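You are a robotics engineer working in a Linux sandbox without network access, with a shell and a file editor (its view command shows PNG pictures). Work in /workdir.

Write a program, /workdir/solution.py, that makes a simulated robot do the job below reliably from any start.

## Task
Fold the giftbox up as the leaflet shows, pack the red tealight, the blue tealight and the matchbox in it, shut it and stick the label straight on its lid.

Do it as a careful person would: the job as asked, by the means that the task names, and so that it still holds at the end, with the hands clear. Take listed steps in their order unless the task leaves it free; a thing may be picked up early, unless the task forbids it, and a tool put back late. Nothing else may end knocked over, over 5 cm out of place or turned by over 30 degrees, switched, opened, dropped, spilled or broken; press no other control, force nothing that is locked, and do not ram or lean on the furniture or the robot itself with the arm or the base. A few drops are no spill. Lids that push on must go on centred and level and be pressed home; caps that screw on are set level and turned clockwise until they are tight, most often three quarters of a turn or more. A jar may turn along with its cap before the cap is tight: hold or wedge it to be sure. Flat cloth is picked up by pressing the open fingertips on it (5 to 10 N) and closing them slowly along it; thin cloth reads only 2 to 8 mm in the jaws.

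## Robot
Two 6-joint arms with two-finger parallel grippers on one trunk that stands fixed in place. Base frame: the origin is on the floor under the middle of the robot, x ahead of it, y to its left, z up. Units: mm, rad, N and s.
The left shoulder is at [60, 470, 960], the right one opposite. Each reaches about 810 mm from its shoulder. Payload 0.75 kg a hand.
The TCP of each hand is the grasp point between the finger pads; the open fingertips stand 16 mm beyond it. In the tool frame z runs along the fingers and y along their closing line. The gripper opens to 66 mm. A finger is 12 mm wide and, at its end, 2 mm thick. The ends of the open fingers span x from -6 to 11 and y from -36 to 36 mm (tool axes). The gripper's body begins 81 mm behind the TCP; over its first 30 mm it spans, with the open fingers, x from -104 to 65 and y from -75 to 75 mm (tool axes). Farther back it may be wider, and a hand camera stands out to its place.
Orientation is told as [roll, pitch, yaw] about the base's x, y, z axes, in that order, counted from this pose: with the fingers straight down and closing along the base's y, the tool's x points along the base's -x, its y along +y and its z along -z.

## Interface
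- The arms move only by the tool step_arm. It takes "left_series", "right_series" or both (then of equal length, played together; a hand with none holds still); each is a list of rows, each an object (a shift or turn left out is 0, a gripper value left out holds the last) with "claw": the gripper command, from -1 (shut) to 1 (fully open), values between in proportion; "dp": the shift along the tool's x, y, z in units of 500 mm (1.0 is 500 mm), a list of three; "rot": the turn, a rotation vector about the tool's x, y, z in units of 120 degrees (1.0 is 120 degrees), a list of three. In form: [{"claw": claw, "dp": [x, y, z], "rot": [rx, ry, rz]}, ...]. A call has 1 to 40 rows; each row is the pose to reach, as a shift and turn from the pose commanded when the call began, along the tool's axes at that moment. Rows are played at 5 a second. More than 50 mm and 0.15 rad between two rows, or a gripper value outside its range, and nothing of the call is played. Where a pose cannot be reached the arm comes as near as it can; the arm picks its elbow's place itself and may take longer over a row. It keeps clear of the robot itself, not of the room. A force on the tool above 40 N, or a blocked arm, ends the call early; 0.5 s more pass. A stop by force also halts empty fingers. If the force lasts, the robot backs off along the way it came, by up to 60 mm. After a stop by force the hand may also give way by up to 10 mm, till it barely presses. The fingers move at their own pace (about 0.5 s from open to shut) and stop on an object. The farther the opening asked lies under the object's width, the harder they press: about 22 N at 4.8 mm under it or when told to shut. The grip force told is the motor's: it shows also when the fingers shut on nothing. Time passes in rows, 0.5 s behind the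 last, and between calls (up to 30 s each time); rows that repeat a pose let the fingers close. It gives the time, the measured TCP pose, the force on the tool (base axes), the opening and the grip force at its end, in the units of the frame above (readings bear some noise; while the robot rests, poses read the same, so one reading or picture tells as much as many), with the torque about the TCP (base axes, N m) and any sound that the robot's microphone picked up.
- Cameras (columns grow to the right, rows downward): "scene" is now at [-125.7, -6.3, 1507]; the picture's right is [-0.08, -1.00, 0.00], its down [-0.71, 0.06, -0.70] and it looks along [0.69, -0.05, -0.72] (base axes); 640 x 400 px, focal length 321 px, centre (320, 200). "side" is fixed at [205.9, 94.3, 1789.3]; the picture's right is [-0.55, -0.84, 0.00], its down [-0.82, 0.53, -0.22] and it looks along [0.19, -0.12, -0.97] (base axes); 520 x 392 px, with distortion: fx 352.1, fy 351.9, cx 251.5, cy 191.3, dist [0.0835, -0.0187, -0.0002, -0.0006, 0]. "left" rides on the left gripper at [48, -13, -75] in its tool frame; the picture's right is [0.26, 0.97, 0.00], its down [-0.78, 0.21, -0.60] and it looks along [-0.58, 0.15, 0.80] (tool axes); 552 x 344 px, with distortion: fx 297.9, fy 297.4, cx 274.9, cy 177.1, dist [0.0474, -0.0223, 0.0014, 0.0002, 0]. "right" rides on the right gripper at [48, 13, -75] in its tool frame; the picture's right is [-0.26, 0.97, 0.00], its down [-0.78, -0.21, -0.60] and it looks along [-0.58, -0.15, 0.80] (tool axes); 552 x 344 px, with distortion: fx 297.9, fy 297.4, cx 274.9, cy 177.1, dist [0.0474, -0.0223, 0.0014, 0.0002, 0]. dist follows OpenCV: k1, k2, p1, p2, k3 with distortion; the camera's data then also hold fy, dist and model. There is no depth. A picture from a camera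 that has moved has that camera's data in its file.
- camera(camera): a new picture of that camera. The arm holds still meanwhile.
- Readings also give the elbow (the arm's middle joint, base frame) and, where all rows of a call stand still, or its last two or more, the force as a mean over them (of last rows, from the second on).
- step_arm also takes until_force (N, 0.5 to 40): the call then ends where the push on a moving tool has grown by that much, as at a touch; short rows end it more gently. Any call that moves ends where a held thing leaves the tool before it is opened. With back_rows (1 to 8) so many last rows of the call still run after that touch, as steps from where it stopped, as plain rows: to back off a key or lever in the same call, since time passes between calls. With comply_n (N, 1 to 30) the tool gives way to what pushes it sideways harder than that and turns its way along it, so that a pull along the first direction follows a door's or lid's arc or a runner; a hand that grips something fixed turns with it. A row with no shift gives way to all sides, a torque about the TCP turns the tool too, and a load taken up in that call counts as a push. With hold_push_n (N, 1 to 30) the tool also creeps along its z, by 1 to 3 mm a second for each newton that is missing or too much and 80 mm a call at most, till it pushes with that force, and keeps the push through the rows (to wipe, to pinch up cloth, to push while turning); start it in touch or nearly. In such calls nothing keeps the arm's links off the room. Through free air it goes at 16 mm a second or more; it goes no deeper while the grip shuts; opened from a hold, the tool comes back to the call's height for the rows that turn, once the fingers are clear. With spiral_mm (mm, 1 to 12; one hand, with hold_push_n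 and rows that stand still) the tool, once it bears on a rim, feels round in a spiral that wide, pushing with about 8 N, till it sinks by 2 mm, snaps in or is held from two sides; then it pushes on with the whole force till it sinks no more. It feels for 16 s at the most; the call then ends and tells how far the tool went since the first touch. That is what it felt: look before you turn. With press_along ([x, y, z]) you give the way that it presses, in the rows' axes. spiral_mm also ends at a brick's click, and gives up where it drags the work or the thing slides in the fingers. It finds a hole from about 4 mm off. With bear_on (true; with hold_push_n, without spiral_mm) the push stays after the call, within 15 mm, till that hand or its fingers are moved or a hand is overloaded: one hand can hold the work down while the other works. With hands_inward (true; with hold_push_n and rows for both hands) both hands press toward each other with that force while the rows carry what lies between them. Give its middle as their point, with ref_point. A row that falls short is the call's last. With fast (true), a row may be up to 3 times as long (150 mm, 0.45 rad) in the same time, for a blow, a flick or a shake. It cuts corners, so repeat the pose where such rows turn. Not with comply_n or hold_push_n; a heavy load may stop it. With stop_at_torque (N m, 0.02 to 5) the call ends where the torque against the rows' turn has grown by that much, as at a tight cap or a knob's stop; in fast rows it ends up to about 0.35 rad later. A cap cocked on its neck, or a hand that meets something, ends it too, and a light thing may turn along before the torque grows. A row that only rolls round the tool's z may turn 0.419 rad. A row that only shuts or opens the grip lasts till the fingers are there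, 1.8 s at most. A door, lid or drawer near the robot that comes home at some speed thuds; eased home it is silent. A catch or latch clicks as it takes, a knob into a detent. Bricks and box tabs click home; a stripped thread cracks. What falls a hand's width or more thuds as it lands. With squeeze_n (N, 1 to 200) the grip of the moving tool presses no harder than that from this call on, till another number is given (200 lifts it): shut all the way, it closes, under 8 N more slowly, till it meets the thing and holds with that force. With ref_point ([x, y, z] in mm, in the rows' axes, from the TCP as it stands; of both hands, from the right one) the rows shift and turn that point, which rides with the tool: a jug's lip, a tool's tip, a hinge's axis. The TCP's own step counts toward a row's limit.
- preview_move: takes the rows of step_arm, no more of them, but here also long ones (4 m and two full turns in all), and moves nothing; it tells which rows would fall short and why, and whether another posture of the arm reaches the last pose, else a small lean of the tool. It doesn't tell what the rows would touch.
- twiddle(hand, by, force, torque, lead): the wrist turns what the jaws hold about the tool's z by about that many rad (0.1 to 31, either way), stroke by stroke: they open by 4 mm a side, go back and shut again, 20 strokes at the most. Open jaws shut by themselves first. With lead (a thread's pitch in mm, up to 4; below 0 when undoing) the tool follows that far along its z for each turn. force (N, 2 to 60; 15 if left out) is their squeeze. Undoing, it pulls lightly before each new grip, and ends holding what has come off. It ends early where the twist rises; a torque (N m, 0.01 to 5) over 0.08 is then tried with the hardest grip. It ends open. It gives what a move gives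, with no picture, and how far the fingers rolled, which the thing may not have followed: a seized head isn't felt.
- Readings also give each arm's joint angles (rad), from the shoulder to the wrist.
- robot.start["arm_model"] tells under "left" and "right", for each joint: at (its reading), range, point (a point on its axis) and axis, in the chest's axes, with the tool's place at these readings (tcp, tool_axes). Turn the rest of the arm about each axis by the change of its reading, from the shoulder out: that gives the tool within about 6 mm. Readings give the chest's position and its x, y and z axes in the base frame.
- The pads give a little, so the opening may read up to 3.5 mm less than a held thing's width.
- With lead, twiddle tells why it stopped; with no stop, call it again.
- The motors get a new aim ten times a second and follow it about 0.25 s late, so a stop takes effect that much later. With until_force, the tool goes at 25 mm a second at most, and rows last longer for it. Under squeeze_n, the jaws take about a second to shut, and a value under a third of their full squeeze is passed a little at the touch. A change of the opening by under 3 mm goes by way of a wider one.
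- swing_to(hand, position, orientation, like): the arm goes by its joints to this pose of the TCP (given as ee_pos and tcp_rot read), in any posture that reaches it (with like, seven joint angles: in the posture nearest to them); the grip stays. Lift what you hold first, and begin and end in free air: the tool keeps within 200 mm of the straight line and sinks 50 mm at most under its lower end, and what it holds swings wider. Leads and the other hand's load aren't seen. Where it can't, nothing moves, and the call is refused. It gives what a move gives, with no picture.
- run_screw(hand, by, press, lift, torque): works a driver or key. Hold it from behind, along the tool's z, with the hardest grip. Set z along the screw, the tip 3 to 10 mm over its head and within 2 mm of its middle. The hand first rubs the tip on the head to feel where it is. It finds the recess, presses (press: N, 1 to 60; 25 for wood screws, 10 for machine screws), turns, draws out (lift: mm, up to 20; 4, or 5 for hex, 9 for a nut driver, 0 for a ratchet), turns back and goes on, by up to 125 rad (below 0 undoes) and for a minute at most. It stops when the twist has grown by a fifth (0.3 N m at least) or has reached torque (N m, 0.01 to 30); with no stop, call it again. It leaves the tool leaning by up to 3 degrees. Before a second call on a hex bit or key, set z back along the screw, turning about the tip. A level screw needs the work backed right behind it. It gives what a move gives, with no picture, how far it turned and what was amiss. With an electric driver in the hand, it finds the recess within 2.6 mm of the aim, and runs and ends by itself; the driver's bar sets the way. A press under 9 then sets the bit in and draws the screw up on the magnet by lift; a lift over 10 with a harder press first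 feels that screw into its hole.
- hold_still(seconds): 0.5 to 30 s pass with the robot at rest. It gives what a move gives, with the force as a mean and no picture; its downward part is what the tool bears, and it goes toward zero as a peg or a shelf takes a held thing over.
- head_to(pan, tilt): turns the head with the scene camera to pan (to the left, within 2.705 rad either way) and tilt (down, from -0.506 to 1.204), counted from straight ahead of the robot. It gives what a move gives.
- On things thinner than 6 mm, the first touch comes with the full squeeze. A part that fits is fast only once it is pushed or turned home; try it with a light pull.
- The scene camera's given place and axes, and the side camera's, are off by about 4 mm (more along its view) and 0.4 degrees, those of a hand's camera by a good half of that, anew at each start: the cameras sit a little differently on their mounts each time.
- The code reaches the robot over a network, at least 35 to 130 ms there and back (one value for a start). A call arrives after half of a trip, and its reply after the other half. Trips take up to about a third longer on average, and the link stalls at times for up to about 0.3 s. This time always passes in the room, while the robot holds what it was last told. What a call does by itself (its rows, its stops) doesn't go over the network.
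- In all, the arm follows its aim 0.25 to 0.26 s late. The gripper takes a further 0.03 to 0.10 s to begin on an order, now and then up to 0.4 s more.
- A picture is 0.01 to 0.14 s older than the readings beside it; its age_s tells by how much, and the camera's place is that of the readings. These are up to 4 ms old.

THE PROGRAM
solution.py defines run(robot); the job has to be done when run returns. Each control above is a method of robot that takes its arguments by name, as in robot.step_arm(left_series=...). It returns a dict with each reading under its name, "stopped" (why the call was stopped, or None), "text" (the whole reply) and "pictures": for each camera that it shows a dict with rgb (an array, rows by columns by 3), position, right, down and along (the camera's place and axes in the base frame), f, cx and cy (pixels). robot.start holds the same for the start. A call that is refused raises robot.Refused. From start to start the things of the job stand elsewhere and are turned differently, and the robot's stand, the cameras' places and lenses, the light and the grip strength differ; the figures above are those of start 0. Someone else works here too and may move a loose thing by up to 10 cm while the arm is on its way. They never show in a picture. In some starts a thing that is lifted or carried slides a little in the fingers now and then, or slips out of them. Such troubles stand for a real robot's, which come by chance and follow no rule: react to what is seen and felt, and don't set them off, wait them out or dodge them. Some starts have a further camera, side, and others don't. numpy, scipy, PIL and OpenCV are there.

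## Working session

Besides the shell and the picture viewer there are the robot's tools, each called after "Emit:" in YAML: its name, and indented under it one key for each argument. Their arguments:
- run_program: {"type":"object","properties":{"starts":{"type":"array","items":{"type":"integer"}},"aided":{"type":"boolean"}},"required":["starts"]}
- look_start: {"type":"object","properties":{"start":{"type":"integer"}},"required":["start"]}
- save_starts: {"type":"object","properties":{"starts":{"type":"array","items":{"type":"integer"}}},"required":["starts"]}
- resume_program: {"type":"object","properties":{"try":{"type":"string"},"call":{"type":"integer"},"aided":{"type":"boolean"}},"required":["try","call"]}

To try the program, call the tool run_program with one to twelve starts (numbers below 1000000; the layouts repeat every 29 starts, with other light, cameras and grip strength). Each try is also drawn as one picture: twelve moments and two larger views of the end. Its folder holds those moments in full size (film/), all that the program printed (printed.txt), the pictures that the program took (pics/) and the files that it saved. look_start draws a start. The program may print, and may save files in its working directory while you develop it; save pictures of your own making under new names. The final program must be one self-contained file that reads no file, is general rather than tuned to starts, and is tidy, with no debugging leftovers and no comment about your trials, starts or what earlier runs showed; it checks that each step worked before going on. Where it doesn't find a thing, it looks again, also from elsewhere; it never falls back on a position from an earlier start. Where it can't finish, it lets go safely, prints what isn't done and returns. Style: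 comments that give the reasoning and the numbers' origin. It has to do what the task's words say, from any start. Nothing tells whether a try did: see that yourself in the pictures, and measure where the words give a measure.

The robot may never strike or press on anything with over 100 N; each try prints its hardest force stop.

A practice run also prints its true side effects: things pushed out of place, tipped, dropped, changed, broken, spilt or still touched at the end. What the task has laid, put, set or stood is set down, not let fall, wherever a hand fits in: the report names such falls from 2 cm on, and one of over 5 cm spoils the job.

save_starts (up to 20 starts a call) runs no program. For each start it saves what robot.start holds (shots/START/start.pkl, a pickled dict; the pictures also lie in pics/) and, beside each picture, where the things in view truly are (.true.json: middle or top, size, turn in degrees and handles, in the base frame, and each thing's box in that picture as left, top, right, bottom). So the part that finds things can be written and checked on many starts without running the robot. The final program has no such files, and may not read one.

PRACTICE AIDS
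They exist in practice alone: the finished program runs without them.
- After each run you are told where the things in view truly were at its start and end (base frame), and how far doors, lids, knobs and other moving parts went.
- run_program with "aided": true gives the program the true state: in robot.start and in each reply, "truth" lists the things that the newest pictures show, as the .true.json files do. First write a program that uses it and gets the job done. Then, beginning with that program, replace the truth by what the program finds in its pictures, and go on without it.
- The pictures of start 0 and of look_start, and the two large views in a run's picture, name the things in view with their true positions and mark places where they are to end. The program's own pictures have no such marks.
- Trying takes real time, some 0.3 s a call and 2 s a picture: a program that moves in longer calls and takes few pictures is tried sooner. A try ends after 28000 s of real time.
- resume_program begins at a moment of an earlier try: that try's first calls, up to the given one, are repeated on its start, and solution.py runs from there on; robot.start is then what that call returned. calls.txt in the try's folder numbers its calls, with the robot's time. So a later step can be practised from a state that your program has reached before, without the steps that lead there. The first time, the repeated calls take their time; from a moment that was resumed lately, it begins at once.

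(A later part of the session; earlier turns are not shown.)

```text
truly, parts that move: giftbox left inner wall turns from 90 (shut) to 0 (open) degrees: -0 at the start, -0 to 109.7 on the way, 88.5 at the end; giftbox left wall top turns from 90 (shut) to 0 (open) degrees: -0 at the start, -0 to 97.2 on the way, 90.7 at the end; giftbox left outer wall turns from 90 (shut) to 0 (open) degrees: 0 at the start, -0.1 to 90.5 on the way, 89.4 at the end; giftbox left front ear turns from 90 (shut) to 0 (open) degrees: -0 at the start, -28.5 to 149.6 on the way, 89.3 at the end; giftbox left back ear turns from 90 (shut) to 0 (open) degrees: 0 at the start, -27.6 to 145.7 on the way, 89.4 at the end; giftbox right outer wall turns from 90 (shut) to 0 (open) degrees: 0 at the start, -0.1 to 90.5 on the way, 89.4 at the end; giftbox right front ear turns from 90 (shut) to 0 (open) degrees: -0 at the start, -28.5 to 150.3 on the way, 89.3 at the end; giftbox right wall top turns from 90 (shut) to 0 (open) degrees: -0 at the start, -0.6 to 91.7 on the way, 90.8 at the end
The giftbox is folded, packed, shut and labelled.

start 2907: the program ran to its end; ended at 1444 s after 685 calls; force stops 0; side effects: none; picture: runs/103_start2907/film.png
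truly, at the start (base frame, mm): giftbox middle [289.0, -100.0, 749.0], turned -90.0 degrees; red tealight middle [470.0, 275.0, 759.0], turned 33.0 degrees; giftbox inside top [293.0, -100.0, 750.0], turned -90.0 degrees; blue tealight middle [495.0, 113.0, 759.0], turned 59.0 degrees; matchbox middle [407.0, 113.0, 756.0], turned -24.0 degrees; label middle [343.0, -405.0, 823.0], turned -90.0 degrees; giftbox back wall middle [359.0, -100.0, 749.0], turned to -0.0 degrees (shut 90.0, open 0.0); giftbox right back ear middle [357.0, -233.0, 749.0], turned to 0.0 degrees (shut 90.0, open 0.0); giftbox right lid wing middle [428.0, -224.0, 749.0], turned to 0.0 degrees (shut 90.0, open 0.0); giftbox lid middle [427.0, -100.0, 749.0], turned to -0.0 degrees (shut 90.0, open 0.0); green project board middle [354.0, -100.0, 744.0], turned -90.0 degrees; giftbox right outer wall middle [289.0, -239.0, 749.0], turned to 0.0 degrees (shut 90.0, open 0.0); giftbox tuck flap middle [492.0, -100.0, 749.0], turned to -0.0 degrees (shut 90.0, open 0.0); giftbox right wall top middle [289.0, -265.0, 749.0], turned to -0.0 degrees (shut 90.0, open 0.0); giftbox left inner wall middle [289.0, 90.0, 749.0], turned to -0.0 degrees (shut 90.0, open 0.0); giftbox left wall top middle [289.0, 65.0, 749.0], turned to -0.0 degrees (shut 90.0, open 0.0)
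truly, at the end (base frame, mm): giftbox middle [378.0, -3.0, 749.0], turned -90.0 degrees; red tealight middle [384.0, 54.0, 761.0], turned 12.0 degrees; giftbox inside top [382.0, -3.0, 750.0], turned -90.0 degrees; blue tealight middle [382.0, -58.0, 761.0], turned 33.0 degrees; matchbox middle [381.0, -1.0, 758.0], turned -3.0 degrees; label middle [380.0, -22.0, 795.0], turned -88.0 degrees; label feeder middle [397.0, -403.0, 785.0], turned -90.0 degrees; giftbox left wall top middle [377.0, 111.0, 796.0], turned to 92.4 degrees (shut 90.0, open 0.0); giftbox right wall top middle [379.0, -117.0, 796.0], turned to 90.0 degrees (shut 90.0, open 0.0); giftbox left front ear middle [348.0, 111.0, 773.0], turned to 89.3 degrees (shut 90.0, open 0.0); giftbox left outer wall middle [377.0, 113.0, 773.0], turned to 89.4 degrees (shut 90.0, open 0.0); giftbox left inner wall middle [377.0, 108.0, 773.0], turned to 86.7 degrees (shut 90.0, open 0.0); giftbox left lid wing middle [377.0, 102.0, 777.0], turned to 98.9 degrees (shut 90.0, open 0.0); giftbox left back ear middle [403.0, 111.0, 770.0], turned to 89.4 degrees (shut 90.0, open 0.0); giftbox right front ear middle [350.0, -117.0, 773.0], turned to 89.3 degrees (shut 90.0, open 0.0); giftbox right outer wall middle [379.0, -119.0, 773.0], turned to 89.4 degrees (shut 90.0, open 0.0)
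truly, parts that move: giftbox back wall turns from 90 (shut) to 0 (open) degrees: -0 at the start, -0.2 to 92.2 on the way, 91.6 at the end; giftbox right back ear turns from 90 (shut) to 0 (open) degrees: 0 at the start, -29.8 to 142 on the way, 89.4 at the end; giftbox right lid wing turns from 90 (shut) to 0 (open) degrees: 0 at the start, 0 to 158.5 on the way, 92.9 at the end; giftbox lid turns from 90 (shut) to 0 (open) degrees: -0 at the start, -2.4 to 91 on the way, 91 at the end; giftbox right outer wall turns from 90 (shut) to 0 (open) degrees: 0 at the start, -0.1 to 90.5 on the way, 89.4 at the end; giftbox tuck flap turns from 90 (shut) to 0 (open) degrees: -0 at the start, -0 to 120.5 on the way, 88.4 at the end; giftbox right wall top turns from 90 (shut) to 0 (open) degrees: -0 at the start, -0.7 to 99 on the way, 90 at the end; giftbox left inner wall turns from 90 (shut) to 0 (open) degrees: -0 at the start, -0 to 106.7 on the way, 86.7 at the end
The giftbox is folded, packed, shut and labelled.

start 2908: the program ran to its end; ended at 1390 s after 652 calls; force stops 0; side effects: none; picture: runs/103_start2908/film.png
truly, at the start (base frame, mm): giftbox middle [389.0, -100.0, 749.0], turned -90.0 degrees; red tealight middle [297.0, 187.0, 759.0], turned -146.0 degrees; giftbox inside top [393.0, -100.0, 750.0], turned -90.0 degrees; blue tealight middle [607.0, 264.0, 759.0], turned 77.0 degrees; matchbox middle [491.0, 130.0, 756.0], turned 141.0 degrees; label middle [443.0, -405.0, 823.0], turned -90.0 degrees; giftbox right outer wall middle [389.0, -239.0, 749.0], turned to 0.0 degrees (shut 90.0, open 0.0); giftbox left inner wall middle [389.0, 91.0, 749.0], turned to -0.0 degrees (shut 90.0, open 0.0); giftbox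 right front ear middle [321.0, -233.0, 749.0], turned to -0.0 degrees (shut 90.0, open 0.0); giftbox left wall top middle [389.0, 65.0, 749.0], turned to -0.0 degrees (shut 90.0, open 0.0); giftbox right wall top middle [389.0, -265.0, 749.0], turned to -0.0 degrees (shut 90.0, open 0.0); giftbox left front ear middle [321.0, 33.0, 749.0], turned to -0.0 degrees (shut 90.0, open 0.0); giftbox front wall middle [320.0, -100.0, 749.0], turned to 0.0 degrees (shut 90.0, open 0.0); giftbox right back ear middle [457.0, -233.0, 749.0], turned to 0.0 degrees (shut 90.0, open 0.0); giftbox left outer wall middle [389.0, 40.0, 749.0], turned to 0.0 degrees (shut 90.0, open 0.0); giftbox right inner wall middle [389.0, -290.0, 749.0], turned to -0.0 degrees (shut 90.0, open 0.0)
truly, at the end (base frame, mm): giftbox middle [393.0, 4.0, 749.0], turned -88.0 degrees; red tealight middle [394.0, 62.0, 761.0], turned 135.0 degrees; giftbox inside top [397.0, 4.0, 750.0], turned -88.0 degrees; blue tealight middle [396.0, -51.0, 761.0], turned 52.0 degrees; matchbox middle [398.0, 6.0, 758.0], turned 0.0 degrees; label middle [396.0, -13.0, 795.0], turned -87.0 degrees; label feeder middle [497.0, -404.0, 785.0], turned -90.0 degrees; giftbox left wall top middle [389.0, 118.0, 796.0], turned to 91.3 degrees (shut 90.0, open 0.0); giftbox left front ear middle [360.0, 117.0, 773.0], turned to 89.3 degrees (shut 90.0, open 0.0); giftbox left outer wall middle [389.0, 120.0, 773.0], turned to 89.4 degrees (shut 90.0, open 0.0); giftbox left inner wall middle [389.0, 115.0, 773.0], turned to 87.8 degrees (shut 90.0, open 0.0); giftbox left lid wing middle [389.0, 110.0, 777.0], turned to 95.8 degrees (shut 90.0, open 0.0); giftbox right wall top middle [397.0, -110.0, 796.0], turned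 to 88.4 degrees (shut 90.0, open 0.0); giftbox left back ear middle [415.0, 118.0, 770.0], turned to 89.4 degrees (shut 90.0, open 0.0); giftbox right front ear middle [368.0, -111.0, 773.0], turned to 89.3 degrees (shut 90.0, open 0.0); giftbox right outer wall middle [397.0, -112.0, 773.0], turned to 89.4 degrees (shut 90.0, open 0.0)
truly, parts that move: giftbox right outer wall turns from 90 (shut) to 0 (open) degrees: 0 at the start, -0.5 to 90.5 on the way, 89.4 at the end; giftbox left inner wall turns from 90 (shut) to 0 (open) degrees: -0 at the start, -0 to 107.4 on the way, 87.8 at the end; giftbox right front ear turns from 90 (shut) to 0 (open) degrees: -0 at the start, -27.5 to 152 on the way, 89.3 at the end; giftbox left wall top turns from 90 (shut) to 0 (open) degrees: -0 at the start, -0 to 92.6 on the way, 91.3 at the end; giftbox right wall top turns from 90 (shut) to 0 (open) degrees: -0 at the start, -0.7 to 89 on the way, 88.4 at the end; giftbox left front ear turns from 90 (shut) to 0 (open) degrees: -0 at the start, -27.5 to 149.6 on the way, 89.3 at the end; giftbox front wall turns from 90 (shut) to 0 (open) degrees: 0 at the start, 0 to 148.6 on the way, 83 at the end; giftbox right back ear turns from 90 (shut) to 0 (open) degrees: 0 at the start, -26 to 145.5 on the way, 90 at the end
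The giftbox is folded, packed, shut and labelled.

start 2911: the program ran to its end; ended at 1364 s after 635 calls; force stops 0; side effects: none; picture: runs/103_start2911/film.png
truly, at the start (base frame, mm): giftbox middle [335.0, -98.0, 749.0], turned -90.0 degrees; red tealight middle [311.0, 211.0, 759.0], turned -174.0 degrees; giftbox inside top [339.0, -98.0, 750.0], turned -90.0 degrees; blue tealight middle [426.0, 208.0, 759.0], turned 7.0 degrees; matchbox middle [305.0, 282.0, 756.0], turned 179.0 degrees; label middle [391.0, -403.0, 823.0], turned -90.0 degrees; giftbox left inner wall middle [334.0, 93.0, 749.0], turned to -0.0 degrees (shut 90.0, open 0.0); giftbox left wall top middle [334.0, 67.0, 749.0], turned to -0.0 degrees (shut 90.0, open 0.0); giftbox left back ear middle [402.0, 35.0, 749.0], turned to 0.0 degrees (shut 90.0, open 0.0); giftbox left outer wall middle [334.0, 42.0, 749.0], turned to 0.0 degrees (shut 90.0, open 0.0); giftbox left lid wing middle [473.0, 27.0, 749.0], turned to 0.0 degrees (shut 90.0, open 0.0); giftbox left front ear middle [266.0, 34.0, 749.0], turned to -0.0 degrees (shut 90.0, open 0.0); giftbox front wall middle [266.0, -98.0, 749.0], turned to 0.0 degrees (shut 90.0, open 0.0); giftbox back wall middle [404.0, -97.0, 749.0], turned to -0.0 degrees (shut 90.0, open 0.0); green project board middle [400.0, -97.0, 744.0], turned -90.0 degrees; giftbox lid middle [473.0, -97.0, 749.0], turned to -0.0 degrees (shut 90.0, open 0.0)
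truly, at the end (base frame, mm): giftbox middle [386.0, -5.0, 749.0], turned -89.0 degrees; red tealight middle [389.0, 52.0, 761.0], turned 111.0 degrees; giftbox inside top [390.0, -5.0, 750.0], turned -89.0 degrees; blue tealight middle [390.0, -60.0, 761.0], turned -21.0 degrees; matchbox middle [390.0, -1.0, 758.0], turned -1.0 degrees; label middle [387.0, -23.0, 795.0], turned -87.0 degrees; label feeder middle [444.0, -402.0, 785.0], turned -90.0 degrees; giftbox right wall top middle [389.0, -119.0, 796.0], turned to 91.2 degrees (shut 90.0, open 0.0); giftbox left wall top middle [384.0, 109.0, 796.0], turned to 89.2 degrees (shut 90.0, open 0.0); giftbox right front ear middle [361.0, -119.0, 772.0], turned to 89.3 degrees (shut 90.0, open 0.0); giftbox right outer wall middle [389.0, -121.0, 773.0], turned to 89.4 degrees (shut 90.0, open 0.0); giftbox left front ear middle [355.0, 108.0, 772.0], turned to 89.3 degrees (shut 90.0, open 0.0); giftbox right inner wall middle [389.0, -116.0, 773.0], turned to 87.9 degrees (shut 90.0, open 0.0); giftbox left outer wall middle [384.0, 111.0, 773.0], turned to 89.4 degrees (shut 90.0, open 0.0); giftbox left inner wall middle [384.0, 106.0, 773.0], turned to 89.9 degrees (shut 90.0, open 0.0); giftbox left lid wing middle [383.0, 100.0, 777.0], turned to 100.6 degrees (shut 90.0, open 0.0)
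truly, parts that move: giftbox left inner wall turns from 90 (shut) to 0 (open) degrees: -0 at the start, -0 to 104.9 on the way, 89.9 at the end; giftbox left wall top turns from 90 (shut) to 0 (open) degrees: -0 at the start, -0 to 99.2 on the way, 89.2 at the end; giftbox left back ear turns from 90 (shut) to 0 (open) degrees: 0 at the start, -23.7 to 145.9 on the way, 89.4 at the end; giftbox left outer wall turns from 90 (shut) to 0 (open) degrees: 0 at the start, 0 to 90.5 on the way, 89.4 at the end; giftbox left lid wing turns from 90 (shut) to 0 (open) degrees: 0 at the start, 0 to 171.4 on the way, 100.6 at the end; giftbox left front ear turns from 90 (shut) to 0 (open) degrees: -0 at the start, -27.9 to 147.4 on the way, 89.3 at the end; giftbox front wall turns from 90 (shut) to 0 (open) degrees: 0 at the start, 0 to 149.9 on the way, 85.2 at the end; giftbox back wall turns from 90 (shut) to 0 (open) degrees: -0 at the start, -0.1 to 92.2 on the way, 91.5 at the end
The giftbox is folded, packed, shut and labelled.

start 2913: the program ran to its end; ended at 1439 s after 669 calls; force stops 0; side effects: none; picture: runs/103_start2913/film.png
truly, at the start (base frame, mm): giftbox middle [386.0, -19.0, 749.0], turned -90.0 degrees; red tealight middle [321.0, 325.0, 759.0], turned -3.0 degrees; giftbox inside top [390.0, -19.0, 750.0], turned -90.0 degrees; blue tealight middle [585.0, 296.0, 759.0], turned 100.0 degrees; matchbox middle [468.0, 309.0, 756.0], turned -104.0 degrees; label middle [441.0, -324.0, 823.0], turned -90.0 degrees; giftbox front wall middle [317.0, -19.0, 749.0], turned to 0.0 degrees (shut 90.0, open 0.0); giftbox right front ear middle [319.0, -152.0, 749.0], turned to -0.0 degrees (shut 90.0, open 0.0); giftbox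 right outer wall middle [387.0, -159.0, 749.0], turned to 0.0 degrees (shut 90.0, open 0.0); giftbox right wall top middle [387.0, -185.0, 749.0], turned to -0.0 degrees (shut 90.0, open 0.0); giftbox left inner wall middle [386.0, 171.0, 749.0], turned to -0.0 degrees (shut 90.0, open 0.0); giftbox left wall top middle [386.0, 146.0, 749.0], turned to -0.0 degrees (shut 90.0, open 0.0); giftbox right inner wall middle [387.0, -210.0, 749.0], turned to -0.0 degrees (shut 90.0, open 0.0); giftbox back wall middle [456.0, -19.0, 749.0], turned to -0.0 degrees (shut 90.0, open 0.0); giftbox left front ear middle [318.0, 113.0, 749.0], turned to -0.0 degrees (shut 90.0, open 0.0); green project board middle [451.0, -19.0, 744.0], turned -90.0 degrees
truly, at the end (base frame, mm): giftbox middle [397.0, 57.0, 749.0], turned -85.0 degrees; red tealight middle [396.0, 115.0, 761.0], turned -93.0 degrees; giftbox inside top [401.0, 57.0, 750.0], turned -85.0 degrees; blue tealight middle [405.0, 2.0, 761.0], turned 76.0 degrees; matchbox middle [401.0, 63.0, 758.0], turned 3.0 degrees; label middle [400.0, 39.0, 795.0], turned -84.0 degrees; label feeder middle [495.0, -323.0, 785.0], turned -90.0 degrees; giftbox left wall top middle [388.0, 170.0, 796.0], turned to 88.3 degrees (shut 90.0, open 0.0); giftbox left front ear middle [359.0, 167.0, 773.0], turned to 89.3 degrees (shut 90.0, open 0.0); giftbox left outer wall middle [388.0, 172.0, 773.0], turned to 89.4 degrees (shut 90.0, open 0.0); giftbox left inner wall middle [388.0, 167.0, 773.0], turned to 90.8 degrees (shut 90.0, open 0.0); giftbox left lid wing middle [388.0, 162.0, 777.0], turned to 95.8 degrees (shut 90.0, open 0.0); giftbox left back ear middle [414.0, 172.0, 770.0], turned to 89.4 degrees (shut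 90.0, open 0.0); giftbox right wall top middle [407.0, -57.0, 796.0], turned to 89.9 degrees (shut 90.0, open 0.0); giftbox lid middle [398.0, 57.0, 794.0], turned to 91.8 degrees (shut 90.0, open 0.0); giftbox right front ear middle [377.0, -59.0, 773.0], turned to 89.3 degrees (shut 90.0, open 0.0)
truly, parts that move: giftbox front wall turns from 90 (shut) to 0 (open) degrees: 0 at the start, 0 to 149.8 on the way, 83.1 at the end; giftbox right front ear turns from 90 (shut) to 0 (open) degrees: -0 at the start, -27.7 to 147.9 on the way, 89.3 at the end; giftbox right outer wall turns from 90 (shut) to 0 (open) degrees: 0 at the start, -0.1 to 90.5 on the way, 89.4 at the end; giftbox right wall top turns from 90 (shut) to 0 (open) degrees: -0 at the start, -0.6 to 99.2 on the way, 89.9 at the end; giftbox left inner wall turns from 90 (shut) to 0 (open) degrees: -0 at the start, -0 to 105 on the way, 90.8 at the end; giftbox left wall top turns from 90 (shut) to 0 (open) degrees: -0 at the start, -0 to 97.3 on the way, 88.3 at the end; giftbox right inner wall turns from 90 (shut) to 0 (open) degrees: -0 at the start, -0 to 104.4 on the way, 89.2 at the end; giftbox back wall turns from 90 (shut) to 0 (open) degrees: -0 at the start, -0.1 to 145.4 on the way, 90.8 at the end
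The giftbox is folded, packed, shut and labelled.

start 2915: the program ran to its end; ended at 1325 s after 612 calls; force stops 0; side effects: none; picture: runs/103_start2915/film.png
truly, at the start (base frame, mm): giftbox middle [385.0, -52.0, 749.0], turned -90.0 degrees; red tealight middle [376.0, 310.0, 759.0], turned 15.0 degrees; giftbox inside top [389.0, -52.0, 750.0], turned -90.0 degrees; blue tealight middle [589.0, 276.0, 759.0], turned 165.0 degrees; matchbox middle [457.0, 235.0, 756.0], turned -146.0 degrees; label middle [441.0, -356.0, 823.0], turned -90.0 degrees; giftbox left inner wall middle [383.0, 139.0, 749.0], turned to -0.0 degrees (shut 90.0, open 0.0); giftbox left wall top middle [384.0, 114.0, 749.0], turned to -0.0 degrees (shut 90.0, open 0.0); giftbox left outer wall middle [384.0, 88.0, 749.0], turned to 0.0 degrees (shut 90.0, open 0.0); giftbox left front ear middle [316.0, 81.0, 749.0], turned to -0.0 degrees (shut 90.0, open 0.0); giftbox left back ear middle [452.0, 82.0, 749.0], turned to 0.0 degrees (shut 90.0, open 0.0); giftbox front wall middle [316.0, -52.0, 749.0], turned to 0.0 degrees (shut 90.0, open 0.0); giftbox right front ear middle [318.0, -185.0, 749.0], turned to -0.0 degrees (shut 90.0, open 0.0); giftbox left lid wing middle [523.0, 74.0, 749.0], turned to 0.0 degrees (shut 90.0, open 0.0); giftbox right outer wall middle [386.0, -191.0, 749.0], turned to 0.0 degrees (shut 90.0, open 0.0); giftbox right wall top middle [386.0, -217.0, 749.0], turned to -0.0 degrees (shut 90.0, open 0.0)
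truly, at the end (base frame, mm): giftbox middle [391.0, 31.0, 749.0], turned -89.0 degrees; red tealight middle [391.0, 87.0, 761.0], turned -58.0 degrees; giftbox inside top [395.0, 32.0, 750.0], turned -89.0 degrees; blue tealight middle [393.0, -24.0, 761.0], turned 136.0 degrees; matchbox middle [394.0, 32.0, 758.0], turned -180.0 degrees; label middle [391.0, 12.0, 795.0], turned -88.0 degrees; label feeder middle [495.0, -355.0, 785.0], turned -90.0 degrees; giftbox left wall top middle [388.0, 145.0, 796.0], turned to 89.4 degrees (shut 90.0, open 0.0); giftbox left front ear middle [361.0, 144.0, 771.0], turned to 89.3 degrees (shut 90.0, open 0.0); giftbox left outer wall middle [388.0, 147.0, 773.0], turned to 89.4 degrees (shut 90.0, open 0.0); giftbox left inner wall middle [388.0, 142.0, 773.0], turned to 89.7 degrees (shut 90.0, open 0.0); giftbox left lid wing middle [388.0, 136.0, 777.0], turned to 98.5 degrees (shut 90.0, open 0.0); giftbox left back ear middle [415.0, 146.0, 770.0], turned to 89.4 degrees (shut 90.0, open 0.0); giftbox right wall top middle [393.0, -82.0, 796.0], turned to 89.7 degrees (shut 90.0, open 0.0); giftbox right front ear middle [366.0, -83.0, 771.0], turned to 89.3 degrees (shut 90.0, open 0.0); giftbox right outer wall middle [393.0, -85.0, 773.0], turned to 89.4 degrees (shut 90.0, open 0.0)
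truly, parts that move: giftbox left inner wall turns from 90 (shut) to 0 (open) degrees: -0 at the start, -0 to 106.5 on the way, 89.7 at the end; giftbox left wall top turns from 90 (shut) to 0 (open) degrees: -0 at the start, -0 to 97.9 on the way, 89.4 at the end; giftbox left outer wall turns from 90 (shut) to 0 (open) degrees: 0 at the start, 0 to 90.5 on the way, 89.4 at the end; giftbox left front ear turns from 90 (shut) to 0 (open) degrees: -0 at the start, -17.4 to 144.9 on the way, 89.3 at the end; giftbox left back ear turns from 90 (shut) to 0 (open) degrees: 0 at the start, -27.6 to 140.6 on the way, 89.4 at the end; giftbox front wall turns from 90 (shut) to 0 (open) degrees: 0 at the start, -0.1 to 145.2 on the way, 88.7 at the end; giftbox right front ear turns from 90 (shut) to 0 (open) degrees: -0 at the start, -17.4 to 146.3 on the way, 89.3 at the end; giftbox left lid wing turns from 90 (shut) to 0 (open) degrees: 0 at the start, 0 to 166.1 on the way, 98.5 at the end
The giftbox is folded, packed, shut and labelled.

start 2917: the program ran to its end; ended at 1515 s after 704 calls; force stops 0; side effects: none; picture: runs/103_start2917/film.png
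truly, at the start (base frame, mm): giftbox middle [386.0, -76.0, 749.0], turned -90.0 degrees; red tealight middle [395.0, 269.0, 759.0], turned -133.0 degrees; giftbox inside top [390.0, -76.0, 750.0], turned -90.0 degrees; blue tealight middle [290.0, 139.0, 759.0], turned 104.0 degrees; matchbox middle [482.0, 130.0, 756.0], turned 129.0 degrees; label middle [442.0, -380.0, 823.0], turned -90.0 degrees; giftbox front wall middle [317.0, -76.0, 749.0], turned to 0.0 degrees (shut 90.0, open 0.0); giftbox left front ear middle [318.0, 57.0, 749.0], turned to -0.0 degrees (shut 90.0, open 0.0); giftbox right front ear middle [319.0, -209.0, 749.0], turned to -0.0 degrees (shut 90.0, open 0.0); giftbox left wall top middle [385.0, 90.0, 749.0], turned to -0.0 degrees (shut 90.0, open 0.0); giftbox left outer wall middle [385.0, 64.0, 749.0], turned to 0.0 degrees (shut 90.0, open 0.0); giftbox left inner wall middle [385.0, 115.0, 749.0], turned to -0.0 degrees (shut 90.0, open 0.0); giftbox right outer wall middle [387.0, -215.0, 749.0], turned to 0.0 degrees (shut 90.0, open 0.0); giftbox right wall top middle [387.0, -241.0, 749.0], turned to -0.0 degrees (shut 90.0, open 0.0); giftbox left back ear middle [453.0, 58.0, 749.0], turned to 0.0 degrees (shut 90.0, open 0.0); giftbox back wall middle [456.0, -75.0, 749.0], turned to -0.0 degrees (shut 90.0, open 0.0)
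truly, at the end (base frame, mm): giftbox middle [316.0, 19.0, 749.0], turned -88.0 degrees; red tealight middle [318.0, 78.0, 761.0], turned 158.0 degrees; giftbox inside top [320.0, 19.0, 750.0], turned -88.0 degrees; blue tealight middle [314.0, -37.0, 761.0], turned 82.0 degrees; matchbox middle [332.0, 20.0, 758.0], turned -3.0 degrees; label middle [443.0, -379.0, 823.0], turned -90.0 degrees; label feeder middle [495.0, -379.0, 785.0], turned -90.0 degrees; giftbox left lid wing middle [313.0, 125.0, 819.0], turned to 96.1 degrees (shut 90.0, open 0.0); giftbox left wall top middle [311.0, 133.0, 796.0], turned to 87.8 degrees (shut 90.0, open 0.0); giftbox left outer wall middle [311.0, 135.0, 773.0], turned to 89.4 degrees (shut 90.0, open 0.0); giftbox left back ear middle [337.0, 133.0, 770.0], turned to 89.4 degrees (shut 90.0, open 0.0); giftbox left inner wall middle [311.0, 130.0, 773.0], turned to 91.3 degrees (shut 90.0, open 0.0); giftbox right lid wing middle [321.0, -86.0, 819.0], turned to 97.3 degrees (shut 90.0, open 0.0); giftbox left front ear middle [285.0, 131.0, 770.0], turned to 89.4 degrees (shut 90.0, open 0.0); giftbox right wall top middle [320.0, -95.0, 796.0], turned to 88.4 degrees (shut 90.0, open 0.0); giftbox right outer wall middle [320.0, -97.0, 773.0], turned to 89.4 degrees (shut 90.0, open 0.0)
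truly, parts that move: giftbox front wall turns from 90 (shut) to 0 (open) degrees: 0 at the start, 0 to 150.5 on the way, 91.6 at the end; giftbox left front ear turns from 90 (shut) to 0 (open) degrees: -0 at the start, -31.2 to 148.8 on the way, 89.4 at the end; giftbox right front ear turns from 90 (shut) to 0 (open) degrees: -0 at the start, -31.2 to 150.4 on the way, 89.4 at the end; giftbox left wall top turns from 90 (shut) to 0 (open) degrees: -0 at the start, -0 to 97.6 on the way, 87.8 at the end; giftbox left outer wall turns from 90 (shut) to 0 (open) degrees: 0 at the start, 0 to 90.5 on the way, 89.4 at the end; giftbox left inner wall turns from 90 (shut) to 0 (open) degrees: -0 at the start, -0 to 107.5 on the way, 91.3 at the end; giftbox right outer wall turns from 90 (shut) to 0 (open) degrees: 0 at the start, -0.1 to 90.5 on the way, 89.4 at the end; giftbox right wall top turns from 90 (shut) to 0 (open) degrees: -0 at the start, -0.7 to 96.7 on the way, 88.4 at the end
Not done: shutting the box, labelling (the lid does not stay shut)

start 2918: the program ran to its end; ended at 1396 s after 652 calls; force stops 0; side effects: none; picture: runs/103_start2918/film.png
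truly, at the start (base frame, mm): giftbox middle [389.0, -50.0, 749.0], turned -90.0 degrees; red tealight middle [645.0, 223.0, 756.0], turned -77.0 degrees; giftbox inside top [393.0, -50.0, 750.0], turned -90.0 degrees; blue tealight middle [434.0, 254.0, 759.0], turned 139.0 degrees; matchbox middle [467.0, 169.0, 756.0], turned 80.0 degrees; label middle [443.0, -355.0, 823.0], turned -90.0 degrees; giftbox left inner wall middle [389.0, 140.0, 749.0], turned to -0.0 degrees (shut 90.0, open 0.0); giftbox left wall top middle [389.0, 115.0, 749.0], turned to -0.0 degrees (shut 90.0, open 0.0); giftbox left outer wall middle [389.0, 89.0, 749.0], turned to 0.0 degrees (shut 90.0, open 0.0); giftbox left front ear middle [321.0, 83.0, 749.0], turned to -0.0 degrees (shut 90.0, open 0.0); giftbox right front ear middle [321.0, -183.0, 749.0], turned to -0.0 degrees (shut 90.0, open 0.0); giftbox front wall middle [320.0, -50.0, 749.0], turned to 0.0 degrees (shut 90.0, open 0.0); giftbox right outer wall middle [389.0, -189.0, 749.0], turned to 0.0 degrees (shut 90.0, open 0.0); giftbox left back ear middle [457.0, 83.0, 749.0], turned to 0.0 degrees (shut 90.0, open 0.0); giftbox right wall top middle [389.0, -215.0, 749.0], turned to -0.0 degrees (shut 90.0, open 0.0); giftbox right inner wall middle [389.0, -240.0, 749.0], turned to -0.0 degrees (shut 90.0, open 0.0)
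truly, at the end (base frame, mm): giftbox middle [398.0, 24.0, 749.0], turned -90.0 degrees; red tealight middle [398.0, 80.0, 761.0], turned -123.0 degrees; giftbox inside top [402.0, 24.0, 750.0], turned -90.0 degrees; blue tealight middle [401.0, -35.0, 761.0], turned 64.0 degrees; matchbox middle [399.0, 21.0, 758.0], turned 0.0 degrees; label middle [399.0, 6.0, 795.0], turned -88.0 degrees; label feeder middle [497.0, -355.0, 785.0], turned -90.0 degrees; giftbox left wall top middle [397.0, 138.0, 796.0], turned to 91.1 degrees (shut 90.0, open 0.0); giftbox left front ear middle [368.0, 137.0, 773.0], turned to 89.3 degrees (shut 90.0, open 0.0); giftbox left outer wall middle [397.0, 140.0, 773.0], turned to 89.4 degrees (shut 90.0, open 0.0); giftbox left inner wall middle [397.0, 135.0, 773.0], turned to 88.0 degrees (shut 90.0, open 0.0); giftbox left lid wing middle [397.0, 129.0, 777.0], turned to 99.9 degrees (shut 90.0, open 0.0); giftbox left back ear middle [424.0, 138.0, 770.0], turned to 89.4 degrees (shut 90.0, open 0.0); giftbox right wall top middle [398.0, -90.0, 796.0], turned to 89.0 degrees (shut 90.0, open 0.0); giftbox right front ear middle [369.0, -90.0, 773.0], turned to 89.3 degrees (shut 90.0, open 0.0); giftbox right outer wall middle [398.0, -92.0, 773.0], turned to 89.4 degrees (shut 90.0, open 0.0)
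truly, parts that move: giftbox left inner wall turns from 90 (shut) to 0 (open) degrees: -0 at the start, -0 to 103.7 on the way, 88 at the end; giftbox left wall top turns from 90 (shut) to 0 (open) degrees: -0 at the start, -0 to 99.4 on the way, 91.1 at the end; giftbox left outer wall turns from 90 (shut) to 0 (open) degrees: 0 at the start, 0 to 90.5 on the way, 89.4 at the end; giftbox left front ear turns from 90 (shut) to 0 (open) degrees: -0 at the start, -27.9 to 151 on the way, 89.3 at the end; giftbox right front ear turns from 90 (shut) to 0 (open) degrees: -0 at the start, -27.9 to 151 on the way, 89.3 at the end; giftbox front wall turns from 90 (shut) to 0 (open) degrees: 0 at the start, 0 to 149.9 on the way, 83.1 at the end; giftbox right outer wall turns from 90 (shut) to 0 (open) degrees: 0 at the start, -0.1 to 90.5 on the way, 89.4 at the end; giftbox left back ear turns from 90 (shut) to 0 (open) degrees: 0 at the start, -27.6 to 144.2 on the way, 89.4 at the end
The giftbox is folded, packed, shut and labelled.

start 2921: the program ran to its end; ended at 1302 s after 585 calls; force stops 0; side effects: none; picture: runs/103_start2921/film.png
truly, at the start (base frame, mm): giftbox middle [334.0, 14.0, 749.0], turned -90.0 degrees; red tealight middle [391.0, 395.0, 759.0], turned -107.0 degrees; giftbox inside top [338.0, 14.0, 750.0], turned -90.0 degrees; blue tealight middle [573.0, 325.0, 759.0], turned -154.0 degrees; matchbox middle [325.0, 277.0, 756.0], turned 98.0 degrees; label middle [388.0, -291.0, 823.0], turned -90.0 degrees; giftbox right front ear middle [266.0, -119.0, 749.0], turned to -0.0 degrees (shut 90.0, open 0.0); giftbox right outer wall middle [334.0, -126.0, 749.0], turned to 0.0 degrees (shut 90.0,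 open 0.0); giftbox front wall middle [265.0, 14.0, 749.0], turned to 0.0 degrees (shut 90.0, open 0.0); giftbox right wall top middle [334.0, -152.0, 749.0], turned to -0.0 degrees (shut 90.0, open 0.0); giftbox right inner wall middle [334.0, -177.0, 749.0], turned to -0.0 degrees (shut 90.0, open 0.0); giftbox right back ear middle [402.0, -119.0, 749.0], turned to 0.0 degrees (shut 90.0, open 0.0); giftbox left inner wall middle [334.0, 204.0, 749.0], turned to -0.0 degrees (shut 90.0, open 0.0); giftbox back wall middle [404.0, 14.0, 749.0], turned to -0.0 degrees (shut 90.0, open 0.0); green project board middle [399.0, 14.0, 744.0], turned -90.0 degrees; giftbox left lid wing middle [474.0, 138.0, 749.0], turned to 0.0 degrees (shut 90.0, open 0.0)
truly, at the end (base frame, mm): giftbox middle [391.0, 78.0, 749.0], turned -89.0 degrees; red tealight middle [394.0, 135.0, 761.0], turned 177.0 degrees; giftbox inside top [395.0, 78.0, 750.0], turned -89.0 degrees; blue tealight middle [395.0, 20.0, 761.0], turned -169.0 degrees; matchbox middle [393.0, 81.0, 758.0], turned 1.0 degrees; label middle [392.0, 62.0, 795.0], turned -87.0 degrees; label feeder middle [441.0, -290.0, 785.0], turned -90.0 degrees; giftbox left wall top middle [390.0, 192.0, 796.0], turned to 89.3 degrees (shut 90.0, open 0.0); giftbox left front ear middle [360.0, 192.0, 773.0], turned to 89.3 degrees (shut 90.0, open 0.0); giftbox left outer wall middle [390.0, 194.0, 773.0], turned to 89.4 degrees (shut 90.0, open 0.0); giftbox left inner wall middle [390.0, 189.0, 773.0], turned to 89.8 degrees (shut 90.0, open 0.0); giftbox left lid wing middle [389.0, 183.0, 777.0], turned to 99.8 degrees (shut 90.0, open 0.0); giftbox left back ear middle [416.0, 192.0, 770.0], turned to 89.4 degrees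 (shut 90.0, open 0.0); giftbox lid middle [391.0, 78.0, 794.0], turned to 91.6 degrees (shut 90.0, open 0.0); giftbox front wall middle [342.0, 78.0, 772.0], turned to 83.0 degrees (shut 90.0, open 0.0); giftbox tuck flap middle [347.0, 78.0, 771.0], turned to 87.7 degrees (shut 90.0, open 0.0)
truly, parts that move: giftbox right front ear turns from 90 (shut) to 0 (open) degrees: -0 at the start, -24.7 to 146 on the way, 89.3 at the end; giftbox right outer wall turns from 90 (shut) to 0 (open) degrees: 0 at the start, 0 to 90.5 on the way, 89.4 at the end; giftbox front wall turns from 90 (shut) to 0 (open) degrees: 0 at the start, 0 to 147.6 on the way, 83 at the end; giftbox right wall top turns from 90 (shut) to 0 (open) degrees: -0 at the start, -0.7 to 91 on the way, 90 at the end; giftbox right inner wall turns from 90 (shut) to 0 (open) degrees: -0 at the start, -0 to 103.8 on the way, 89.1 at the end; giftbox right back ear turns from 90 (shut) to 0 (open) degrees: 0 at the start, -20.7 to 142.4 on the way, 89.4 at the end; giftbox left inner wall turns from 90 (shut) to 0 (open) degrees: -0 at the start, -0 to 107 on the way, 89.8 at the end; giftbox back wall turns from 90 (shut) to 0 (open) degrees: -0 at the start, -0.1 to 144.6 on the way, 91 at the end
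The giftbox is folded, packed, shut and labelled.

start 2922: the program ran to its end; ended at 1321 s after 586 calls; force stops 0; side effects: none; picture: runs/103_start2922/film.png
truly, at the start (base frame, mm): giftbox middle [385.0, -63.0, 749.0], turned -90.0 degrees; red tealight middle [457.0, 285.0, 759.0], turned -111.0 degrees; giftbox inside top [389.0, -63.0, 750.0], turned -90.0 degrees; blue tealight middle [590.0, 286.0, 759.0], turned 112.0 degrees; matchbox middle [330.0, 255.0, 756.0], turned -147.0 degrees; label middle [438.0, -368.0, 823.0], turned -90.0 degrees; giftbox front wall middle [315.0, -63.0, 749.0], turned to 0.0 degrees (shut 90.0, open 0.0); giftbox right front ear middle [317.0, -196.0, 749.0], turned to -0.0 degrees (shut 90.0, open 0.0); giftbox right outer wall middle [385.0, -203.0, 749.0], turned to 0.0 degrees (shut 90.0, open 0.0); giftbox back wall middle [454.0, -63.0, 749.0], turned to -0.0 degrees (shut 90.0, open 0.0); green project board middle [450.0, -63.0, 744.0], turned -90.0 degrees; giftbox right wall top middle [385.0, -229.0, 749.0], turned to -0.0 degrees (shut 90.0, open 0.0); giftbox right back ear middle [452.0, -196.0, 749.0], turned to 0.0 degrees (shut 90.0, open 0.0); giftbox right inner wall middle [385.0, -254.0, 749.0], turned to -0.0 degrees (shut 90.0, open 0.0); giftbox left front ear middle [317.0, 70.0, 749.0], turned to -0.0 degrees (shut 90.0, open 0.0); giftbox left outer wall middle [385.0, 76.0, 749.0], turned to 0.0 degrees (shut 90.0, open 0.0)
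truly, at the end (base frame, mm): giftbox middle [389.0, 13.0, 749.0], turned -89.0 degrees; red tealight middle [391.0, 70.0, 761.0], turned -125.0 degrees; giftbox inside top [393.0, 13.0, 750.0], turned -89.0 degrees; blue tealight middle [389.0, -45.0, 761.0], turned 82.0 degrees; matchbox middle [393.0, 13.0, 758.0], turned 2.0 degrees; label middle [391.0, -4.0, 795.0], turned -87.0 degrees; label feeder middle [492.0, -368.0, 785.0], turned -90.0 degrees; giftbox left wall top middle [387.0, 127.0, 796.0], turned to 94.3 degrees (shut 90.0, open 0.0); giftbox left front ear middle [359.0, 126.0, 772.0], turned to 89.3 degrees (shut 90.0, open 0.0); giftbox left outer wall middle [387.0, 129.0, 773.0], turned to 89.4 degrees (shut 90.0, open 0.0); giftbox left inner wall middle [387.0, 124.0, 773.0], turned to 84.8 degrees (shut 90.0, open 0.0); giftbox left lid wing middle [386.0, 118.0, 777.0], turned to 98.5 degrees (shut 90.0, open 0.0); giftbox left back ear middle [413.0, 127.0, 770.0], turned to 89.4 degrees (shut 90.0, open 0.0); giftbox right wall top middle [390.0, -101.0, 796.0], turned to 90.2 degrees (shut 90.0, open 0.0); giftbox right front ear middle [362.0, -101.0, 772.0], turned to 89.3 degrees (shut 90.0, open 0.0); giftbox right outer wall middle [390.0, -103.0, 773.0], turned to 89.4 degrees (shut 90.0, open 0.0)
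truly, parts that move: giftbox front wall turns from 90 (shut) to 0 (open) degrees: 0 at the start, 0 to 147.5 on the way, 86.1 at the end; giftbox right front ear turns from 90 (shut) to 0 (open) degrees: -0 at the start, -24.3 to 149.1 on the way, 89.3 at the end; giftbox right outer wall turns from 90 (shut) to 0 (open) degrees: 0 at the start, 0 to 90.5 on the way, 89.4 at the end; giftbox back wall turns from 90 (shut) to 0 (open) degrees: -0 at the start, -0.1 to 92.3 on the way, 91.6 at the end; giftbox right wall top turns from 90 (shut) to 0 (open) degrees: -0 at the start, -0.7 to 97.4 on the way, 90.2 at the end; giftbox right back ear turns from 90 (shut) to 0 (open) degrees: 0 at the start, -27.2 to 144.8 on the way, 89.4 at the end; giftbox right inner wall turns from 90 (shut) to 0 (open) degrees: -0 at the start, -0 to 106.7 on the way, 88.9 at the end; giftbox left front ear turns from 90 (shut) to 0 (open) degrees: -0 at the start, -24.3 to 147 on the way, 89.3 at the end
The giftbox is folded, packed, shut and labelled.
```

View /workdir/runs/103_start2902/film.png

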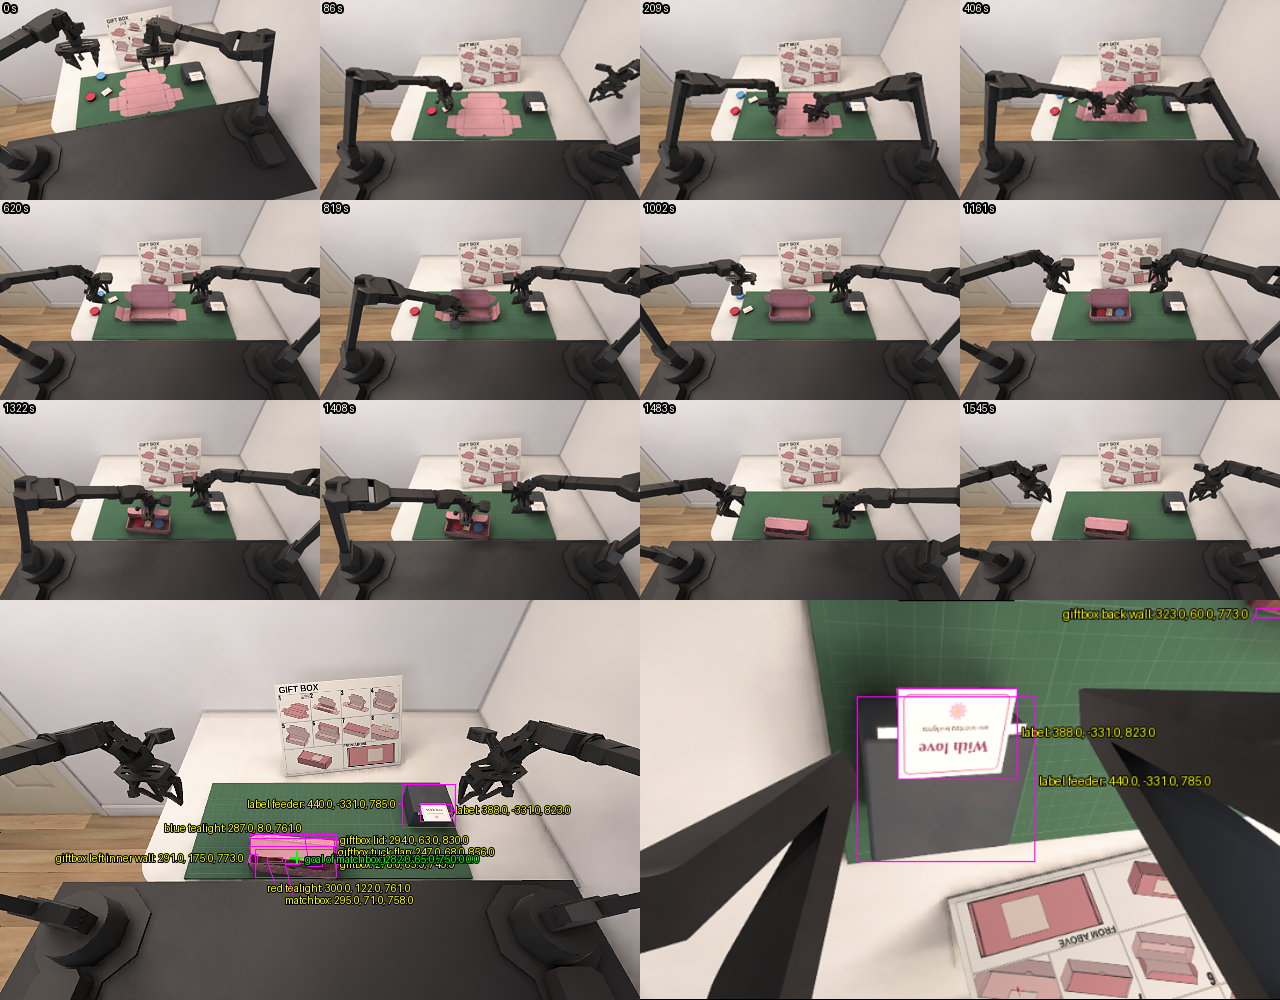

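View /workdir/runs/103_start2917/film.png

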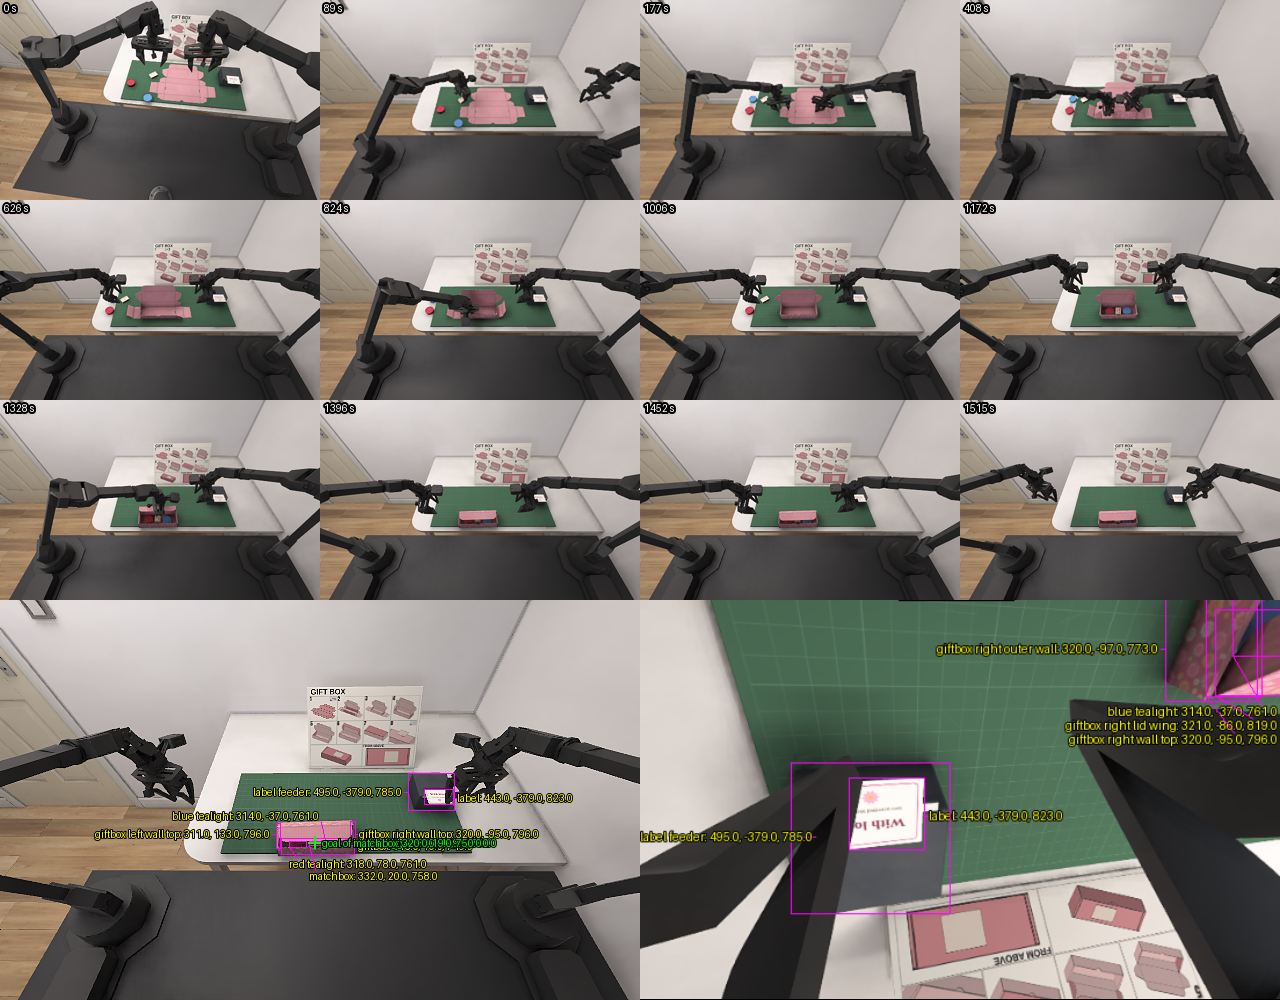

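```bash
cd /workdir; cat dev/pb_shut.py; ls runs/103_start2902 runs/103_start2917; ls runs/103_start2902/pics | tail -40
```

```text
# ---------------------------------------------------------------- shutting the lid

TUCKED = 72                              # from this angle of the lid on, the tuck is inside the front wall


def lid_spots(lid, tuck):
    """Where (Y, Z) the fingertips touch the outside of the lid and of the tuck, on both sides of their crease."""
    poses = panel_poses({"back": 90, "lid": lid, "tuck": tuck})
    return apply(poses["lid"], [0, 160, 0])[1:], apply(poses["tuck"], [0, 204, 0])[1:]


class Closer(Packer):
    def shut(self, side):
        """One finger swings the lid, the other bends the tuck in so that it passes inside the front wall."""
        hand, holder = side_hand(side), side_hand(-side)

        def jaws(lid, rear, front, share=1):
            y, z = rear - front
            # To reach over the upright lid, the hand leans toward its shoulder.
            R = rx(np.arctan2(z, y)) @ orient(side * np.interp(lid, [0, 48], [30, 10]), 0, side * 90)
            # The lid's crease takes 3 N to break and 1.8 N from then on.
            push = np.interp(lid, [0, 8, 22, 35], [0, 3, 3, 1.8]) * np.array([0, -np.cos(lid * DEG), -np.sin(lid * DEG)])
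            return frame(R, [-side * 15, *(rear + front) / 2] - R @ TIP), np.hypot(y, z), share * push

        def lid_only(lid, lean=0, opening=62):
            rear = lid_spots(lid, 0)[0]
            return jaws(lid, rear, rear - opening * np.array([np.cos(lean * DEG), np.sin(lean * DEG)]))

        def both(lid, tuck):
            return jaws(lid, *lid_spots(lid, tuck), 0.55)

        if self.box["lid"] < TUCKED:
            self.hold_rim(side)
            start, tuck = min(self.box["lid"], 45) - 5, min(self.box["tuck"], 80)
            self.approach(hand, *lid_only(start)[:2], [0, 0, 45])
            self.do(hand, [lid_only(lid) for lid in arc(start, 48, 5)], 50)
            self.box["lid"] = 48
            self.glance(hand)
            self.do(hand, [both(49, angle) for angle in arc(tuck - 12, 119)], 30)
            self.note("tuck bent")
            self.do(hand, [both(56, 120), both(63, 120), both(70, 117), both(77, 112)], 25)
            self.note("tuck in")
            self.do(hand, [lid_only(78, 28, 40), lid_only(80, 10, 52)], 30)
            self.note("let go")
            # From here on the push is downward, and a finger on the rim would be in the way of the wing.
            del self.pinning[holder]
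            self.withdraw(holder, [0, 0, 0], [-side * 10, 0, 6], [-side * 60, 0, 50], speed=60)
            self.note("holder off")
        else:
            self.approach(hand, *lid_only(TUCKED - 5, 10, 52)[:2], [0, 0, 30])
        self.do(hand, [lid_only(lid, 10, 52) for lid in (84, 90)], 20)
        self.note("down")
        self.do(hand, [lid_only(90, 10, 52)[:2] + ([0, 0, -force],) for force in (5, 10, 12, 12)])
        self.wait(20)                    # the lid's crease sets, and springs back less
        self.do(hand, [lid_only(90, 10, 52)[:2] + ([0, 0, -force],) for force in (12, 0)])
        self.note("pressed")
        short = -self.miss(hand)[2]
        self.withdraw(hand, [0, 0, 50], speed=30)
        self.box["lid"] = self.box["tuck"] = 90
        if short > 3.5:                  # on a shut lid the fingertip ends at its goal or up to 3 mm lower
            raise Mishap("the lid stops short")
runs/103_start2902:
calls.txt
film
film.png
pics
printed.txt
solution.py

runs/103_start2917:
calls.txt
film
film.png
pics
printed.txt
solution.py
693_scene.json
693_scene.png
695_left.json
695_left.png
697_left.json
697_left.png
698_scene.json
698_scene.png
708_scene.json
708_scene.png
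709_left.json
709_left.png
717_right.json
717_right.png
719_right.json
719_right.png
720_scene.json
720_scene.png
724_left.json
724_left.png
726_left.json
726_left.png
727_scene.json
727_scene.png
737_scene.json
737_scene.png
738_left.json
738_left.png
746_right.json
746_right.png
748_right.json
748_right.png
749_scene.json
749_scene.png
753_left.json
753_left.png
755_left.json
755_left.png
756_scene.json
756_scene.png
```

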